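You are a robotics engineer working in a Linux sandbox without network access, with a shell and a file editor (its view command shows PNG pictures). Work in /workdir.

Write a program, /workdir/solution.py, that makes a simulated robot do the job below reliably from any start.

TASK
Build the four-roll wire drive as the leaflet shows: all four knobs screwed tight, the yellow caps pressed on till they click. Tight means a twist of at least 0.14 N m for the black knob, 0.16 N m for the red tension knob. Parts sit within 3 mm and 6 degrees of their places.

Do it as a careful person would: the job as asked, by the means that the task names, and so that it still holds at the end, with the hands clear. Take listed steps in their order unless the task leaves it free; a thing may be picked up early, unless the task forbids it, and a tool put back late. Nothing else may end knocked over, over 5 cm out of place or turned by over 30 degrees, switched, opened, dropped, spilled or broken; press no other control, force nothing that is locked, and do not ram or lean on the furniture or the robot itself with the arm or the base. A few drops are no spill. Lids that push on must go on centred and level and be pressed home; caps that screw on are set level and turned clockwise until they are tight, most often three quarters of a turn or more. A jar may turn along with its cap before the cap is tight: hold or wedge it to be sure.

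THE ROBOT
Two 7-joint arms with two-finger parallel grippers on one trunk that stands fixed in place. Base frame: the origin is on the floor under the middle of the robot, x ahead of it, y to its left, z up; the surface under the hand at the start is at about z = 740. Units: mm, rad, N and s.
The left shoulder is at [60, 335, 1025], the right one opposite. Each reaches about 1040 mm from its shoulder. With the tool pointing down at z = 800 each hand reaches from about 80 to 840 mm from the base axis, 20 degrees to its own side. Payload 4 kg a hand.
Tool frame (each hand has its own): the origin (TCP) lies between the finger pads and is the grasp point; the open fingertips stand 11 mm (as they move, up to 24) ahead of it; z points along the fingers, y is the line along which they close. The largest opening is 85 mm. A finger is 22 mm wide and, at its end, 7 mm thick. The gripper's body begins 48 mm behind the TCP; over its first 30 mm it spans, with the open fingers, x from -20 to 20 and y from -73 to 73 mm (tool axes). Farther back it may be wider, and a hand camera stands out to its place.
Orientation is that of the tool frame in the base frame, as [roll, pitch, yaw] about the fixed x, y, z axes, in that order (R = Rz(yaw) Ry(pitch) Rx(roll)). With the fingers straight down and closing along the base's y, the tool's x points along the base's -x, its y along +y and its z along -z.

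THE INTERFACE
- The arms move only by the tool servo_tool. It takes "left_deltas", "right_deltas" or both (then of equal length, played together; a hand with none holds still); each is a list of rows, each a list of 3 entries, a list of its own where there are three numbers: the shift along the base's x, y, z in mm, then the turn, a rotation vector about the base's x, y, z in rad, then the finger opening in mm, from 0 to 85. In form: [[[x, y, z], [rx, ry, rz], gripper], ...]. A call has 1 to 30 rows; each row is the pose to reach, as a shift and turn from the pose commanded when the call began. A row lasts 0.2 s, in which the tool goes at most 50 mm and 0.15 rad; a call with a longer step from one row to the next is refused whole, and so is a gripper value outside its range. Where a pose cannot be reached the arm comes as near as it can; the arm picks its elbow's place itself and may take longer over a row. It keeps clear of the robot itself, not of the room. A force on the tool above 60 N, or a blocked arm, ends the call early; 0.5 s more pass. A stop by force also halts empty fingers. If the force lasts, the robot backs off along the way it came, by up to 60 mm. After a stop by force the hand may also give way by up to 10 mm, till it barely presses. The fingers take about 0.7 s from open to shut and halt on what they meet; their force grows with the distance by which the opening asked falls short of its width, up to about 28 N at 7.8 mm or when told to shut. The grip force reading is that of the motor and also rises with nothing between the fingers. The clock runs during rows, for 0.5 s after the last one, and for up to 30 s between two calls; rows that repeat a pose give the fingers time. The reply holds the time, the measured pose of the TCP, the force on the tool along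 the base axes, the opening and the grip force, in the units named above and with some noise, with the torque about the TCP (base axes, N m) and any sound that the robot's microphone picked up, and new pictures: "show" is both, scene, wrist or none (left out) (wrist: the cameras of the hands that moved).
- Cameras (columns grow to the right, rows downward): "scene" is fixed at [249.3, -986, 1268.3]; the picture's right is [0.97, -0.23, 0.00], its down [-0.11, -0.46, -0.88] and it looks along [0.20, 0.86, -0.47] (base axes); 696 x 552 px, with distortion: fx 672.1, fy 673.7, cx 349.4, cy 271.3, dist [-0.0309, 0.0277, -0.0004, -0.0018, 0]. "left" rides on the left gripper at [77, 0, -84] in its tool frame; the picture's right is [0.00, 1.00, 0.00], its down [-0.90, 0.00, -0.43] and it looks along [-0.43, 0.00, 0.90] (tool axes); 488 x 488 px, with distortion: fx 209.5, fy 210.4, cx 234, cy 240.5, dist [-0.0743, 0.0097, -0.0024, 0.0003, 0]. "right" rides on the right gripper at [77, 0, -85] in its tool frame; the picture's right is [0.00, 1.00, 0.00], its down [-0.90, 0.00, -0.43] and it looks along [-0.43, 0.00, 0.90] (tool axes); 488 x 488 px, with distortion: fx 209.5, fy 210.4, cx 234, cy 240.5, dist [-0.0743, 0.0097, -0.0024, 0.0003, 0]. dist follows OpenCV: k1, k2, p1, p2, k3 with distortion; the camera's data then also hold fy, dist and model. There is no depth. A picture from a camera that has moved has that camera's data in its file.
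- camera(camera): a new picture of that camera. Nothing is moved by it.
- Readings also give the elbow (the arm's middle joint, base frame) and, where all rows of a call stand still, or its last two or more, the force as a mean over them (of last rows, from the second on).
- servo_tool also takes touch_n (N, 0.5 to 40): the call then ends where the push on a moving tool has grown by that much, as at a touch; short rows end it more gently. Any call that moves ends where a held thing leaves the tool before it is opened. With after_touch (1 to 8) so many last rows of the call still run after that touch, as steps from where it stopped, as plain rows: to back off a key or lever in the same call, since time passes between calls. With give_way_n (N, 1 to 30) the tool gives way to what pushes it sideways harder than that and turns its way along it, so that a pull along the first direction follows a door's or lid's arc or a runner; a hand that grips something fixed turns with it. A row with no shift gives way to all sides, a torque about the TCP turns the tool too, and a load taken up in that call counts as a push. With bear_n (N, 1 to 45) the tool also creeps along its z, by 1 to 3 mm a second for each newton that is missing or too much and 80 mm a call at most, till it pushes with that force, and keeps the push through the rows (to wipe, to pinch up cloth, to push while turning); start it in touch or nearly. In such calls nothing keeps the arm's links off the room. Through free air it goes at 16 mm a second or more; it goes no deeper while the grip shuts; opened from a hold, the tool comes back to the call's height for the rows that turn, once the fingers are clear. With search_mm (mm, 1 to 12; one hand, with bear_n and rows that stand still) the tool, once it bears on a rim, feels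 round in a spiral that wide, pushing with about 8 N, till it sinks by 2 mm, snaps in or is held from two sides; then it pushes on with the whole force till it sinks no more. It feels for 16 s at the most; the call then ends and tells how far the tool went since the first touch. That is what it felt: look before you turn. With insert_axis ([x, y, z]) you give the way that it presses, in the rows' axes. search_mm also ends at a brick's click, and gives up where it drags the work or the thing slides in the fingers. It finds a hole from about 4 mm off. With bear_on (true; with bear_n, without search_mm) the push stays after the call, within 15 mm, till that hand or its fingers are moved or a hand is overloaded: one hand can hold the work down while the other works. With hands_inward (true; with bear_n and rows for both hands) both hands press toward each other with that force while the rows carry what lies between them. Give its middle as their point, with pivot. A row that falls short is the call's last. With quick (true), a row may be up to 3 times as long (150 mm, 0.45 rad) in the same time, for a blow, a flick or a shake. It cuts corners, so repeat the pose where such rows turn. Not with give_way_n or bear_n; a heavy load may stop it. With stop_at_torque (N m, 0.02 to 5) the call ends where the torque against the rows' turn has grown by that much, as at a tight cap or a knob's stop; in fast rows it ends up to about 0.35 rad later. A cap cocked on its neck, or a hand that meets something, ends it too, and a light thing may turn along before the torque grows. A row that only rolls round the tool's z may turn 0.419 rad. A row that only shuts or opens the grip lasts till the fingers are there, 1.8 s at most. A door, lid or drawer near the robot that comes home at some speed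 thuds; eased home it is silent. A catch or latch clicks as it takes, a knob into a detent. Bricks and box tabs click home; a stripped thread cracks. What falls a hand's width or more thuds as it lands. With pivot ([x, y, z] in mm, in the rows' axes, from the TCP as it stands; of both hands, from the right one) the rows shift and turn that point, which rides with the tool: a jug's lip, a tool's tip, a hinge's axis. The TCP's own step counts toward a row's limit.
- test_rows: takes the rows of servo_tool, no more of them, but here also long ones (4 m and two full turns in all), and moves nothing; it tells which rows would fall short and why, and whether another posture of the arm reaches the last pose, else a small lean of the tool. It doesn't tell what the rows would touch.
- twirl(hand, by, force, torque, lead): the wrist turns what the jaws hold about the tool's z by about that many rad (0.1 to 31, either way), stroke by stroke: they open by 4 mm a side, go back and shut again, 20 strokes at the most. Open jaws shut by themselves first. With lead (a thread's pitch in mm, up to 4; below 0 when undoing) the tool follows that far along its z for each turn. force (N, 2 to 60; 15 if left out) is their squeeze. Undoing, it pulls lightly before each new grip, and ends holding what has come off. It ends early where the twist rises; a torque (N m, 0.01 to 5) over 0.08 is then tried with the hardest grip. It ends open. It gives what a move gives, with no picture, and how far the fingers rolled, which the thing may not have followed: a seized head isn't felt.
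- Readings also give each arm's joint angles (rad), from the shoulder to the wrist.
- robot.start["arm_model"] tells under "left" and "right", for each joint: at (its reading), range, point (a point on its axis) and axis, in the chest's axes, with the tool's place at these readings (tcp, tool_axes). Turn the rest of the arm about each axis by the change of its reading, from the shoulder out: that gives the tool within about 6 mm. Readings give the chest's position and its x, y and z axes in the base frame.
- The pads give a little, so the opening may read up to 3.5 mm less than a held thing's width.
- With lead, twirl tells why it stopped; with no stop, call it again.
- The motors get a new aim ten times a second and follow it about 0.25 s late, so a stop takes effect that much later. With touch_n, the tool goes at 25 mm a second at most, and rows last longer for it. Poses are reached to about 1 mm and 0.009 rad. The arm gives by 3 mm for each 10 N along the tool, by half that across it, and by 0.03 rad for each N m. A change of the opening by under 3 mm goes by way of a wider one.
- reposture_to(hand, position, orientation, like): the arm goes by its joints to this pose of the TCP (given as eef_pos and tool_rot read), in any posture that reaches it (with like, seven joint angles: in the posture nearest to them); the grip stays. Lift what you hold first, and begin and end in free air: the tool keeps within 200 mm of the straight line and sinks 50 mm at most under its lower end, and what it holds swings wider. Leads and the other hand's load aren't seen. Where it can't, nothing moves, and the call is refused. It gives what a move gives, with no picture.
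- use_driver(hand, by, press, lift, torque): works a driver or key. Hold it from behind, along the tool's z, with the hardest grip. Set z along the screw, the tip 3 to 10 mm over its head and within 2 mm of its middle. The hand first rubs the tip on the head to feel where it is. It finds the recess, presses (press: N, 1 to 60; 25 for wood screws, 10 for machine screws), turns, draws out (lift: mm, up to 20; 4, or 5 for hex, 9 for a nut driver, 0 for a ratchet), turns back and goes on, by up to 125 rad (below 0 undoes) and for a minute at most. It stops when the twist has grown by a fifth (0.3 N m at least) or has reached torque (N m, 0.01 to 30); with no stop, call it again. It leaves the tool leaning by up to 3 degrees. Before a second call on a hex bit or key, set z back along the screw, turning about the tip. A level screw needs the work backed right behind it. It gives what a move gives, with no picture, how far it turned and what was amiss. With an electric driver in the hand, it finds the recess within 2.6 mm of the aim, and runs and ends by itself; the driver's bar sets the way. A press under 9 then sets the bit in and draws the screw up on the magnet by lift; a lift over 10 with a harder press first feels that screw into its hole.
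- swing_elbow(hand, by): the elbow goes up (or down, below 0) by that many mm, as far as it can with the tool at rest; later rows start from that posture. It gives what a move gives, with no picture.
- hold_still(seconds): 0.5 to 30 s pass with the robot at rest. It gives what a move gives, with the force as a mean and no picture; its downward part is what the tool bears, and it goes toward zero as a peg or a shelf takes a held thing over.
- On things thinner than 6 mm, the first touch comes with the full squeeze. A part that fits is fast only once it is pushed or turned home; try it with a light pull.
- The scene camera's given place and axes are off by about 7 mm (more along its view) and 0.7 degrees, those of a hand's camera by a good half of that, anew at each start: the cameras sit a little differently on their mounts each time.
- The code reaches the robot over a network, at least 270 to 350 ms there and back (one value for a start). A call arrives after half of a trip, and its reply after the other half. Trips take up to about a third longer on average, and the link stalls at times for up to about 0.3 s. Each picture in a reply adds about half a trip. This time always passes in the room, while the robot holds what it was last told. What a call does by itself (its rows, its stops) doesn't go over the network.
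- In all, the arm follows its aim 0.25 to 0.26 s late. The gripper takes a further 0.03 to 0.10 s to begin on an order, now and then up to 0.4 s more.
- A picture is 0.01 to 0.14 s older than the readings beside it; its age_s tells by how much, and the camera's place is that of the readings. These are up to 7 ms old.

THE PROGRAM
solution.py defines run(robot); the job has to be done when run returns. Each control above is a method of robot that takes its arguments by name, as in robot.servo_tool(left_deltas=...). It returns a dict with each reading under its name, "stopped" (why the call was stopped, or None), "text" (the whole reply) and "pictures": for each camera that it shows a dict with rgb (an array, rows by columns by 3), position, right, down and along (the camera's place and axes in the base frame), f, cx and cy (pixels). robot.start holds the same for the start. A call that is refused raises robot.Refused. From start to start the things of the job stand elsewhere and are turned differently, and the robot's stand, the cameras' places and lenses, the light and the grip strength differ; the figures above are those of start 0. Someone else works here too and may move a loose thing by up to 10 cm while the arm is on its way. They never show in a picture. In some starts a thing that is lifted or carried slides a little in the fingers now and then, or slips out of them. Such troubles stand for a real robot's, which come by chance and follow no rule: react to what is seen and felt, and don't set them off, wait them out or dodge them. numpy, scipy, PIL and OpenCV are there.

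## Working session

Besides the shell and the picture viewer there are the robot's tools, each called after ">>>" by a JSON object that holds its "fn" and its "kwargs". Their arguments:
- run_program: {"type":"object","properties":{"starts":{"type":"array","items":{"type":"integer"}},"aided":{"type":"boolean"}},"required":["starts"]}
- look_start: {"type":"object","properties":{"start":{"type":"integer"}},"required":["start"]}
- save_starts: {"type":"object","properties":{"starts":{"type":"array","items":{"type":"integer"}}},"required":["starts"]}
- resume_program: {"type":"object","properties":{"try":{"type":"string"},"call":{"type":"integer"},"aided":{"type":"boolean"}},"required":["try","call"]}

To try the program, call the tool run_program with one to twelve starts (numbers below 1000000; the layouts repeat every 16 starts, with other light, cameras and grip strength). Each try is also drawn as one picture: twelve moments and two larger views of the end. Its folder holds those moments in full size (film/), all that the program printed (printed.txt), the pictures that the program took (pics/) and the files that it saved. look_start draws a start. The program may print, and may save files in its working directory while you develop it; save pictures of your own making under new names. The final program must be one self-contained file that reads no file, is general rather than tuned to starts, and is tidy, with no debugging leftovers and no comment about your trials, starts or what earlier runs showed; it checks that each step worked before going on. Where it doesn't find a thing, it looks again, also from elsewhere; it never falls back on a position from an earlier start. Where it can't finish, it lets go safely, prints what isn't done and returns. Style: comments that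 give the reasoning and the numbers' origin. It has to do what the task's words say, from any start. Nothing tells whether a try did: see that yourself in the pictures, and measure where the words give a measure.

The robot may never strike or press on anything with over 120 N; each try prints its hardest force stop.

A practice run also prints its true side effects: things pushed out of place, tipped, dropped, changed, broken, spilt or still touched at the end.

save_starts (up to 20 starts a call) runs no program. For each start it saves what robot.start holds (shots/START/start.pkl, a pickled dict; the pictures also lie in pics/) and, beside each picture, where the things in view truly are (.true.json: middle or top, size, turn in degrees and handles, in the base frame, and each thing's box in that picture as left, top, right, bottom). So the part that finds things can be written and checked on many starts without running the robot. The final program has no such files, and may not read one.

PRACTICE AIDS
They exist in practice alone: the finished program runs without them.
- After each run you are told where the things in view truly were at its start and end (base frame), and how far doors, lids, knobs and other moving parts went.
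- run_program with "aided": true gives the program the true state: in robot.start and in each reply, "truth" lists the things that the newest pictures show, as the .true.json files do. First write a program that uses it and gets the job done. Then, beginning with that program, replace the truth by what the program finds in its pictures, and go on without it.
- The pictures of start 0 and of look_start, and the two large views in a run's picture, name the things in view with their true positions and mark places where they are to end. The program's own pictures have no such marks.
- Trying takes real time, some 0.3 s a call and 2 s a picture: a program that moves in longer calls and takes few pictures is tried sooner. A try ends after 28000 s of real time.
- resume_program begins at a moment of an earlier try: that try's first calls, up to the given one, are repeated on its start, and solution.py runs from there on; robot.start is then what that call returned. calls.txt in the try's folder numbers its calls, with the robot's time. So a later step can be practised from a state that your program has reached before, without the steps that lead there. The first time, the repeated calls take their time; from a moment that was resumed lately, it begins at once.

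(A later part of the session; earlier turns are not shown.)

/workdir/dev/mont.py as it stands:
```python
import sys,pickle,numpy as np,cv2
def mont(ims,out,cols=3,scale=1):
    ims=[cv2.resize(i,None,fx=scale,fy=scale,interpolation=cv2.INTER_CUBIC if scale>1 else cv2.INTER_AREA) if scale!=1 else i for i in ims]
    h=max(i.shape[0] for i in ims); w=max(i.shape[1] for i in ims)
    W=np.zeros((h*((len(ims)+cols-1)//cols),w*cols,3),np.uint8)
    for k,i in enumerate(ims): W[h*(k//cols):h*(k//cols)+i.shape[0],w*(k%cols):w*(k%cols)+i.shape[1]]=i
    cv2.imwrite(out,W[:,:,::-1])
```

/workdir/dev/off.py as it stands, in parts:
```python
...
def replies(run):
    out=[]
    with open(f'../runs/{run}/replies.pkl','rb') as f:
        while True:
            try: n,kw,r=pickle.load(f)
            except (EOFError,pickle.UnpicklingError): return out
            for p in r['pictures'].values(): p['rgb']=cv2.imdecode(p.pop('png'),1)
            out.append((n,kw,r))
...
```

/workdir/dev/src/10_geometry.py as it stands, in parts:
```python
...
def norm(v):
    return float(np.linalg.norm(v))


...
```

```bash
cd /workdir/dev; cat off.py; cat > t_elb.py <<'E'
import sys,glob,pickle,numpy as np
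from scipy.spatial.transform import Rotation as R
def load(d):
    f=open(d+'/replies.pkl','rb')
    while True:
        try: yield pickle.load(f)
        except EOFError: return
def swivel(r,h):
    s=np.array([60,332*(1 if h=='left' else -1),1025.]); e=np.array(r[h+'_elbow'])-s
    w=np.array(r[h+'_eef_pos'])-309.5*R.from_euler('xyz',r[h+'_tool_rot']).as_matrix()[:,2]-s
    a=w/np.linalg.norm(w); up=np.array([0,0,1.])-a[2]*a; up/=np.linalg.norm(up); side=np.cross(up,a)*(1 if h=='left' else -1)
    return np.arctan2(e@side,e@up)
if __name__=='__main__':
  for run in sys.argv[1:]:
    for d in sorted(glob.glob(f'/workdir/runs/{run}*')):
        rs=[r for n,k,r in load(d) if n!='note' and 'left_elbow' in r]
        for h in('left','right'):
            s=np.array([swivel(r,h) for r in rs])
            print(d.split('/')[-1],h[0],'range %.2f %.2f'%(s.min(),s.max()),' '.join('%.1f'%x for x in s[::len(s)//22]))
E
python3 t_elb.py 014 015 016
```

```text
import glob,pickle,sys,time,types,os
os.chdir('/workdir/dev')
exec(compile(''.join(open(f).read() for f in sorted(glob.glob('src/*.py'))),'SOL','exec'))
open('SOL','w').write(''.join(open(f).read() for f in sorted(glob.glob('src/*.py'))))
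from mont import mont
np.set_printoptions(suppress=True,precision=2,linewidth=200)
def replies(run):
    out=[]
    with open(f'../runs/{run}/replies.pkl','rb') as f:
        while True:
            try: n,kw,r=pickle.load(f)
            except (EOFError,pickle.UnpicklingError): return out
            for p in r['pictures'].values(): p['rgb']=cv2.imdecode(p.pop('png'),1)
            out.append((n,kw,r))
def load(run):
    R=replies(run); robot=types.SimpleNamespace(start=R[0][2])
    hands=[Hand(robot,n) for n in ('left','right')]; views=[h.view for h in hands]; truth={}
    for v in views: v.call=0
    for i,(n,kw,r) in enumerate(R):
        for t in r.get('truth',[]): truth[(t['name'],tuple(t['centre']))]=t
        for h in hands:
            if i and h.name in r['pictures']:
                h.take(r,h.aim); h.view.call=i; h.view.truth=r.get('truth'); views.append(h.view)
    return hands,views,list(truth.values())
def draw(v,items,sc=3,at=None,half=40):
    im=cv2.resize(v.picture['rgb'],None,fx=sc,fy=sc,interpolation=cv2.INTER_CUBIC)
    for solids,T in items:
        for u in (Edges(solids,T,v).pixels+.5)*sc-.5: im[int(round(u[1])):int(round(u[1]))+2,int(round(u[0])):int(round(u[0]))+2]=(0,255,0)
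    if at is not None:
        u=np.clip(v.project(np.array([at]))[0].astype(int),half,488-half); im=im[(u[1]-half)*sc:(u[1]+half)*sc,(u[0]-half)*sc:(u[0]+half)*sc]
    return im.copy()
def replay(run):
    """Yields (tag, note dict, latest view) with calibrated hands."""
    R=replies(run); robot=types.SimpleNamespace(start=R[0][2]); hands=[Hand(robot,n) for n in ('left','right')]; views=[]; out=[]; n=0
    for name,kw,r in R[1:]:
        if name=='note':
            if kw=='bench':
                for h,c in zip(hands,r['cams']): h.mount=c[0]; learn_colours(h,r['plate'],[v for v in views if v.hand is h])
            out.append((kw,r,list(views))); continue
        n+=1
        new=[]
        for h in hands:
            if h.name in r['pictures']:
                h.take(r,h.aim); h.view.call=n; h.view.truth=r.get('truth'); new.append(h.view)
        views+=sorted(new,key=lambda v:-v.eye[2] if len(out) else 0)
    return hands,out
014_start1000 l range -0.98 1.07 0.0 -0.0 -0.2 -0.2 0.1 -0.1 -0.1 -0.1 0.3 0.4 -0.0 -0.0 -0.0 -0.0 -0.0 -0.0 -0.0 -0.0 -0.8 1.0 0.1 -0.1 -0.1 -0.1
014_start1000 r range -1.10 1.13 -0.6 -0.0 0.2 0.3 -0.1 -0.5 0.0 0.1 -0.1 -0.1 -0.2 -0.2 0.0 1.1 0.0 0.2 -1.1 -0.0 -0.1 -0.1 -0.1 -0.4 1.1 -0.1
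014_start1001 l range -1.12 1.07 0.3 -0.2 0.2 0.0 0.2 -0.0 0.7 0.3 -0.0 0.0 0.0 -0.3 1.0 -0.0 -0.1 -0.1 -0.1 -1.1 0.9 0.1 -0.0 -0.0 0.2
014_start1001 r range -1.01 1.07 0.5 -0.0 -0.0 -0.0 0.3 -0.0 -0.0 -0.2 -0.0 0.1 0.1 -0.0 -0.0 -0.0 0.4 -0.9 0.0 -0.1 -0.1 -0.1 1.0 -0.0 0.3
014_start1002 l range -1.49 0.82 0.4 0.0 0.0 -0.4 0.4 0.7 0.7 0.8 0.5 -0.6 -0.6 -0.6 -0.6 -0.6 -0.6 -0.6 -1.4 -0.3 -0.8 -1.0 -0.4 -0.9 -0.2
014_start1002 r range -1.42 0.78 0.4 0.7 0.7 0.1 0.5 0.5 -0.6 -0.6 -0.6 -0.8 -0.7 -0.5 -1.4 -1.0 -1.2 -0.3 -0.6 -0.6 -0.6 -0.6 -0.6 -0.6 -0.2
014_start1003 l range -1.12 1.08 0.2 0.1 -0.0 -0.0 -0.0 -0.0 0.1 -0.3 0.0 -0.1 -0.2 1.0 0.0 -0.1 -0.1 -0.1 -0.1 1.0 0.1 0.0 -0.1 -0.1 -0.1
014_start1003 r range -1.04 1.18 0.8 0.2 0.6 0.3 0.6 -0.0 0.1 0.3 0.3 0.6 0.3 0.3 0.3 0.6 1.1 -0.9 -0.1 -0.1 -0.1 -0.1 1.1 1.1 -0.1
014_start1004 l range -1.06 1.04 0.1 -0.1 0.2 -0.0 0.5 0.0 0.0 0.1 -0.1 0.0 -0.0 -0.0 -0.5 -1.0 -0.0 -0.4 -0.9 0.1 0.4 -0.9 0.1 -0.0 -0.0 -0.0
014_start1004 r range -0.99 1.08 0.3 0.2 0.0 0.4 -0.0 0.0 0.3 -0.0 0.0 -0.1 0.4 0.5 0.1 0.1 0.1 0.1 0.1 0.1 0.1 0.1 0.1 0.7 -0.9 -0.1
014_start1015 l range -1.47 0.67 0.5 0.2 0.0 0.0 0.0 0.6 0.6 0.6 0.7 0.0 -0.9 -0.8 -0.8 0.2 -0.2 -0.7 -0.6 -0.4 -0.9 -1.2 -1.2 -1.4
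014_start1015 r range -1.54 0.75 0.3 0.1 0.6 0.7 0.5 0.1 0.1 0.1 0.1 -0.1 -0.8 -0.9 -1.3 -1.1 -1.3 -1.3 -0.7 -0.9 -0.1 -0.5 -0.5 -0.2
014_start1022 l range -1.04 1.27 -0.6 -0.1 -0.2 -0.2 -0.2 0.0 0.3 0.3 -0.0 0.1 -0.1 -0.1 -0.1 -0.1 0.1 0.1 0.1 0.4 -1.0 0.2 0.5 -0.8 0.2
014_start1022 r range -1.39 1.38 0.3 -0.0 0.1 0.2 0.1 0.6 0.1 0.1 0.1 0.1 -0.4 -0.3 -0.8 -0.7 0.9 -1.0 -0.0 -0.1 -0.1 -0.1 -0.1 -0.1 -0.1
014_start1023 l range -1.03 1.05 0.1 -0.2 -0.1 -0.1 0.0 0.0 0.0 -0.1 0.1 0.1 0.8 0.1 0.9 -1.0 -0.1 -0.1 -0.1 -0.1 0.1 0.1 0.1 0.1 0.1 0.1
014_start1023 r range -1.05 1.06 0.6 0.5 -0.2 -0.1 0.5 0.6 0.1 0.1 0.3 0.3 0.1 0.4 0.1 0.1 0.4 -0.9 0.0 0.5 0.6 -1.1 -0.1 0.1 0.9 -0.0
014_start1028 l range -0.97 1.87 0.1 -0.5 0.3 0.3 0.3 0.6 0.4 0.6 0.6 0.6 0.7 0.6 1.0 0.1 -0.4 -0.1 -0.1 -0.1 -1.0 0.1 -0.0 -0.0 -0.0
014_start1028 r range -1.02 1.48 0.5 0.0 -0.0 -0.0 -0.0 -0.4 0.0 0.4 0.6 0.7 0.1 0.1 0.1 0.1 0.6 0.8 0.9 -0.0 -0.1 -0.1 -0.0 -1.0 -0.1
014_start1058 l range -1.11 1.07 0.5 0.5 0.0 0.3 0.1 -0.2 0.0 0.0 0.2 0.1 0.1 -0.3 1.0 0.0 -0.1 -0.0 -0.1 0.1 0.9 0.1 -0.0 -0.0 -0.0 0.2
014_start1058 r range -1.02 1.03 0.3 -0.0 0.1 -0.1 -0.5 -0.0 0.2 0.3 -0.0 -0.1 -0.1 -0.1 -0.1 -0.1 0.2 -1.0 0.0 -0.1 -0.1 -0.1 0.2 -0.8 -0.1 0.1
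014_start13 l range -1.00 1.04 0.2 -0.4 -0.0 -0.0 -0.0 0.1 0.1 0.2 -0.0 -0.3 0.0 1.0 -0.9 0.1 0.2 -0.0 -0.0 -0.7 1.0 0.2 -0.0 -0.0 -0.0
014_start13 r range -1.08 1.08 0.3 -0.0 -0.2 0.1 0.4 0.4 0.4 -0.0 0.1 -0.0 -0.0 0.1 0.1 0.1 0.1 1.1 0.1 -0.1 -0.1 -0.1 -0.4 -1.0 -0.1
014_start18 l range -0.23 0.24 0.2 -0.1 -0.0 -0.2 -0.2 0.0 -0.1 -0.1 -0.0 -0.1 0.0 0.0 -0.1 0.0 -0.1 -0.1 -0.0 -0.2 0.0 0.0 -0.2 -0.0 -0.1 -0.1
014_start18 r range -0.11 1.16 0.3 0.0 0.1 0.0 0.0 0.4 0.2 0.1 0.5 0.4 0.4 0.5 0.4 0.6 0.3 0.2 0.7 0.6 0.6 0.7 0.7 0.8 0.4 0.3
015_start2001 l range -0.52 0.50 0.3 -0.2 -0.1 0.1 0.1 -0.1 -0.1 -0.1 -0.1 -0.1 -0.1 -0.1 -0.1 0.1 -0.2 -0.1 -0.5 0.1 -0.1 -0.1 0.4 0.0 -0.0 0.0 -0.0 0.3 0.1 -0.1
015_start2001 r range -0.17 0.88 0.9 0.4 0.1 0.1 0.1 0.6 0.4 0.6 0.8 0.6 0.2 0.0 0.0 0.5 0.3 0.1 0.0 0.3 0.1 0.1 0.4 0.0 0.0 0.0 -0.1 0.1 -0.1 -0.0
015_start2002 l range -0.43 0.57 0.4 0.2 -0.3 0.0 0.1 -0.0 -0.0 -0.0 0.4 0.4 0.0 -0.4 0.2 0.0 0.4 -0.0 0.2 0.0 0.2 0.0 -0.1 0.0 -0.2 0.3 0.1 0.0
015_start2002 r range -0.34 0.56 0.4 0.1 -0.0 0.2 0.0 0.3 0.1 0.3 -0.0 -0.0 -0.3 0.0 0.3 0.1 0.3 -0.0 0.2 0.0 0.2 0.0 -0.1 0.0 0.5 0.1 -0.1 -0.1
015_start2006 l range -1.15 0.94 0.3 0.2 -0.0 -0.0 -0.0 -0.0 0.5 0.5 0.5 0.5 0.1 -0.1 0.5 0.6 -0.0 0.3 0.4 0.7 -0.6 -0.5 -0.4 -0.6 -0.8 -0.5 -0.7 -0.2 -0.8 0.3
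015_start2006 r range -0.19 0.84 0.8 0.4 0.8 0.7 0.6 0.7 0.3 0.3 0.3 0.3 0.3 0.3 0.3 0.6 -0.0 0.1 0.2 0.1 0.1 0.2 0.2 0.0 -0.0 0.0 0.0 0.0 -0.1 -0.1
015_start2007 l range -0.22 0.76 0.2 0.0 -0.1 -0.1 -0.1 0.5 0.5 0.2 0.5 0.5 0.1 0.4 0.5 0.6 0.2 -0.2 0.2 -0.0 0.1 0.1 0.0 -0.1
015_start2007 r range -1.31 1.45 0.6 0.2 0.8 0.9 0.7 0.2 0.2 0.2 0.2 0.2 -0.9 -1.2 -0.4 0.2 -0.3 -0.7 0.3 0.1 0.5 0.6 0.5 0.6
015_start2008 l range -0.15 0.73 0.2 -0.1 0.0 -0.1 -0.1 -0.1 -0.1 -0.1 -0.1 0.2 -0.0 -0.0 0.0 0.3 0.0 0.2 -0.0 0.3 0.1 0.1 0.0 0.1 0.1
015_start2008 r range -0.84 0.77 -0.4 -0.1 -0.1 -0.0 0.1 0.1 0.3 0.1 -0.1 -0.1 -0.5 -0.5 0.1 -0.2 -0.1 -0.0 0.1 0.5 -0.8 0.3 0.3 -0.1 0.3
015_start2009 l range -1.13 1.07 0.2 0.1 0.1 0.2 0.1 0.1 0.0 0.2 0.4 0.1 -0.0 -0.1 0.9 0.0 -0.9 -0.2 -0.2 -0.9 -0.7 -0.8 -0.0 -0.0 0.3
015_start2009 r range -1.04 1.64 0.3 0.0 -0.1 0.3 0.1 -0.4 -0.0 -0.1 -0.1 -0.2 0.0 -0.0 -0.0 -0.0 -0.0 0.4 0.9 -0.1 1.0 1.0 1.3 0.6 1.6
015_start2010 l range -0.42 0.47 0.2 0.2 -0.0 -0.0 -0.0 -0.0 -0.0 -0.3 -0.4 -0.0 -0.0 0.3 0.1 0.2 0.3 0.0 0.1 0.2 0.0 -0.0 -0.0 0.0 0.0 -0.2 -0.1
015_start2010 r range -0.98 0.73 0.3 0.1 0.6 0.5 0.4 0.5 0.5 0.0 0.0 0.2 0.0 0.2 -0.3 -1.0 -0.4 -0.5 0.4 0.5 -0.1 0.0 0.1 -0.0 0.2 0.2 -0.0
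015_start2012 l range -1.01 1.08 0.2 0.0 0.0 0.0 0.5 0.5 0.0 -0.1 -0.1 0.0 -0.1 -0.1 -0.1 -0.1 -0.1 -0.1 -0.9 0.1 0.2 0.9 0.1 -0.0 -0.0
015_start2012 r range -1.00 1.03 0.2 -0.2 0.0 -0.3 0.1 -0.1 -0.6 -0.1 -0.1 -0.1 -0.2 0.0 0.4 -1.0 0.3 -0.0 -0.0 -0.0 0.1 -0.1 -0.1 0.2 -0.0
016_start2016 l range -1.05 1.39 0.2 -0.1 -0.4 0.0 -0.0 -0.0 -0.1 -0.1 -0.1 -0.2 0.0 0.0 0.2 -0.0 -0.0 0.7 0.6 0.1 0.1 -1.0 0.2 -0.0 -0.0
016_start2016 r range -1.06 1.13 0.7 0.3 0.1 0.0 0.1 0.3 0.5 0.8 0.8 0.5 0.3 0.0 -0.0 -0.2 0.0 -0.1 -0.2 -1.0 -0.1 -0.1 -0.1 1.1 -0.1
016_start2019 l range -0.48 1.75 0.3 -0.1 -0.1 0.0 -0.1 0.1 -0.1 -0.1 -0.1 0.4 -0.1 -0.1 -0.4 -0.4 -0.2 0.4 0.9 1.6 1.2 1.7 1.1 1.6 1.4
016_start2019 r range -0.35 1.87 1.0 0.9 0.6 1.7 1.0 1.4 0.7 1.5 1.4 1.8 1.4 1.2 1.1 1.3 0.9 0.8 0.7 1.0 1.4 1.2 1.2 0.6 0.5
016_start2020 l range -0.22 1.75 0.2 0.2 -0.2 0.1 0.0 0.4 1.1 1.8 1.1 1.1 1.1 0.7 0.5 1.0 0.4 0.3 1.1 0.7 0.8 0.9 0.5 0.5 0.3 0.6
016_start2020 r range -0.45 1.45 0.5 -0.0 -0.0 0.3 -0.2 0.1 0.4 -0.0 -0.0 -0.0 -0.0 0.2 -0.1 0.1 1.1 1.1 1.5 1.1 1.1 1.5 0.8 0.8 0.4 0.8
016_start2021 l range -0.19 0.55 0.3 0.1 0.2 0.1 -0.0 -0.2 -0.1 -0.2 -0.2 0.0 0.1 -0.1 -0.0 -0.0 -0.1 0.4 -0.1 0.4 0.1 0.0 -0.1 -0.1 0.0 -0.2
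016_start2021 r range -0.56 1.03 0.3 0.1 -0.0 0.0 0.0 -0.0 -0.0 -0.0 -0.0 0.0 -0.1 -0.1 -0.1 -0.1 -0.1 -0.1 0.0 -0.1 -0.0 0.1 -0.5 -0.6 -0.3 1.0
016_start2023 l range -1.31 1.02 0.2 0.0 -0.0 0.7 -0.5 -0.8 -1.1 -0.6 0.3 0.0 0.1 0.5 0.0 0.0 0.0 0.0 0.1 -0.2 0.9 -0.6 -0.9 -0.9 -1.3
016_start2023 r range -1.03 1.34 0.7 -0.1 0.1 -0.0 -0.1 -0.1 -0.1 -0.3 0.1 0.0 -0.0 0.2 1.0 0.9 1.2 -0.0 0.2 -0.2 -0.2 -0.2 -0.2 -0.2 -0.2
016_start2027 l range -0.73 1.74 0.2 0.0 -0.1 -0.1 -0.1 -0.1 -0.1 -0.2 -0.2 -0.2 -0.4 -0.5 -0.1 0.3 1.4 1.3 1.3 1.2 1.7 1.4 1.3 1.3
016_start2027 r range -0.27 1.43 0.7 0.1 0.1 0.3 0.5 0.4 0.8 0.4 0.3 1.0 1.0 0.8 1.2 0.8 1.0 0.4 0.2 0.0 0.5 0.1 0.0 0.0
016_start2029 l range -1.27 1.05 0.2 -0.0 -0.1 -0.1 -0.1 -0.5 -0.1 -0.2 -0.1 -0.4 -0.4 -0.8 -0.5 -0.5 -0.2 -1.1 0.1 -0.0 -0.0 -0.7 -1.0 -0.0 -0.0 0.3
016_start2029 r range -1.04 1.14 0.8 0.1 -0.1 0.2 0.5 0.1 0.3 0.3 0.4 0.2 0.4 0.1 0.0 0.3 0.6 0.2 0.2 0.9 0.9 -0.1 -0.1 0.0 -0.9 0.4
016_start2031 l range -0.48 1.85 0.3 0.0 -0.1 -0.1 0.2 -0.1 -0.1 -0.1 -0.1 -0.1 -0.1 -0.2 -0.4 -0.0 0.9 1.2 1.1 1.4 1.2 0.9 1.1 1.1 1.9
016_start2031 r range -0.66 1.01 -0.6 -0.1 -0.5 -0.5 0.1 0.2 0.2 0.2 0.4 0.4 -0.0 0.3 0.1 0.0 0.1 0.4 0.1 0.4 0.1 0.1 0.0 0.0 0.1
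```

```bash
cd /workdir/dev; python3 - <<'E'
import pickle
s=pickle.load(open('/workdir/shots/0/start.pkl','rb'))
for h in('left','right'):
    m=s['arm_model'][h]; print(h, m if not isinstance(m,dict) else {k:v for k,v in m.items()})
E
grep -n -B4 -A3 "REFUSED" ../runs/016_start20{19,31}/log.txt | cut -c1-420; grep -h "out of reach" ../runs/01[456]*/log.txt | sed 's/.*as far as the arm can//' | sed 's/[0-9.]* mm.*//; s/row [0-9]*//g' | sort | uniq -c
```

```text
left {'at': [-0.0466, 0.28344, -0.61715, 1.52018, 0.16511, 1.39085, 2.55987], 'range': [[-3.05433, 3.05433], [-2.19911, 2.19911], [-3.05433, 3.05433], [0.03491, 2.53073], [-3.05433, 3.05433], [-2.04204, 2.04204], [-3.05433, 3.05433]], 'point': [[60.0, 330.0, -128.4], [59.8, 335.4, 0.0], [118.2, 344.5, 202.0], [173.7, 341.9, 405.0], [341.8, 223.9, 368.7], [428.8, 166.5, 349.7], [428.6, 166.4, 182.3]], 'axis': [[0.0, 0.0, -1.0], [-0.0466, 0.9989, 0.0], [0.2793, 0.013, 0.9601], [0.5171, 0.8405, -0.1618], [0.8222, -0.5403, -0.1791], [0.5492, 0.8357, -0.0001], [-0.0001, 0.0, -1.0]], 'slides': [False, False, False, False, False, False, False], 'tcp': [428.6, 166.3, 40.2], 'tool_axes': [[-1.0, -0.0004, 0.0001], [-0.0004, 1.0, 0.0], [-0.0001, 0.0, -1.0]]}
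right {'at': [0.0384, 0.2892, -0.56409, 1.37113, 0.15324, 1.52455, 2.5515], 'range': [[-3.05433, 3.05433], [-2.19911, 2.19911], [-3.05433, 3.05433], [0.03491, 2.53073], [-3.05433, 3.05433], [-2.04204, 2.04204], [-3.05433, 3.05433]], 'point': [[60.0, -330.0, -128.4], [60.2, -335.4, 0.0], [120.4, -339.4, 201.6], [176.9, -331.9, 404.3], [346.4, -210.7, 395.6], [434.2, -151.6, 390.7], [434.1, -151.5, 223.2]], 'axis': [[0.0, 0.0, 1.0], [-0.0383, 0.9993, 0.0], [-0.285, -0.0109, -0.9585], [-0.5444, 0.8249, 0.1525], [-0.8298, -0.5562, 0.0462], [-0.5568, 0.8307, 0.0], [0.0, 0.0, 1.0]], 'slides': [False, False, False, False, False, False, False], 'tcp': [434.1, -151.5, 81.2], 'tool_axes': [[-1.0, -0.0004, 0.0], [-0.0004, 1.0, 0.0], [0.0, 0.0, -1.0]]}
../runs/016_start2019/log.txt-590-stock 18 []
../runs/016_start2019/log.txt-591-plan right 182 False part [310.2 137.2 752.6] 1.57 to [426.   8. 778.] [585.27   0.81   0.51   1.13   2.34] [489.62   0.43   0.76   0.81   2.26]
../runs/016_start2019/log.txt-592-  303 1299.5s/2006 L 30  [258.1, 600.5, 1000.5] F [0.0, -0.3, -0.1] Tz -0.02 g 84.9 0.0 j [1.0, 1.9, 1.0, 1.9, -0.4] ['right hand out of reach, approached as far as the arm can: row 26 (row 26: joint 1 at its end (1 is at the shoulder); short by 23.0 mm and 0.087 rad)'] 
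../runs/016_start2019/log.txt-593-  303 1299.5s/2006 R 30  [315.4, -0.3, 849.6] F [0.3, 0.4, 0.1] Tz 0.01 g 39.3 0.1 j [1.6, 1.7, 0.9, 1.3, 0.7] ['right hand out of reach, approached as far as the arm can: row 26 (row 26: joint 1 at its end (1 is at the shoulder); short by 23.0 mm and 0.087 rad)'] 
../runs/016_start2019/log.txt:594:REFUSED servo_tool row 1 steps farther than a row can; nothing moved
../runs/016_start2019/log.txt-595-SETBACK a move was refused: row 1 steps farther than a row can; nothing moved
../runs/016_start2019/log.txt-596-===== black knob [ 524.3 -114.   824.1]
../runs/016_start2019/log.txt-597-  304 1301.7s/2009 R 6 {'show': 'wrist'} [320.6, 2.5, 873.7] F [1.4, 1.0, 0.2] Tz -0.01 g 47.3 0.1 j [1.6, 1.7, 0.9, 1.4, 0.7] ['right hand out of reach, approached as far as the arm can: row 4 (row 4: joint 1 at its end (1 is at the shoulder); short by 9.0 mm and 0.0 rad)'] 
--
../runs/016_start2031/log.txt-388-SETBACK none is in sight
../runs/016_start2031/log.txt-389-===== grooved drive roll [ 525.1 -155.1  811.9]
../runs/016_start2031/log.txt-390-  185 935.1s/1583 L 30  [354.7, 28.0, 974.8] F [-0.6, -0.4, -0.4] Tz -0.03 g 85.0 0.0 j [1.6, 1.7, 0.8, 1.5, -2.8] ['left hand out of reach, approached as far as the arm can: row 2 (row 2: joint 1 at its end (1 is at the shoulder); short by 3.0 mm and 0.07 rad)'] 
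../runs/016_start2031/log.txt-391-  185 935.1s/1583 R 30  [357.0, -295.0, 974.9] F [0.2, -0.6, 0.6] Tz 0.0 g 85.1 0.0 j [-0.0, 2.0, 0.0, 1.0, -1.2] ['left hand out of reach, approached as far as the arm can: row 2 (row 2: joint 1 at its end (1 is at the shoulder); short by 3.0 mm and 0.07 rad)'] 
../runs/016_start2031/log.txt:392:REFUSED servo_tool row 1 steps farther than a row can; nothing moved
../runs/016_start2031/log.txt-393-SETBACK a move was refused: row 1 steps farther than a row can; nothing moved
../runs/016_start2031/log.txt-394-===== grooved drive roll [ 525.1 -155.1  811.9]
../runs/016_start2031/log.txt-395-  186 942.5s/1592 L 30  [494.7, 112.6, 945.4] F [-0.1, -0.4, 0.7] Tz 0.0 g 85.0 0.0 j [1.4, 1.9, 1.4, 1.6, 0.7]  
    110 :  (: joint 1 at its end (1 is at the shoulder); short by 
```

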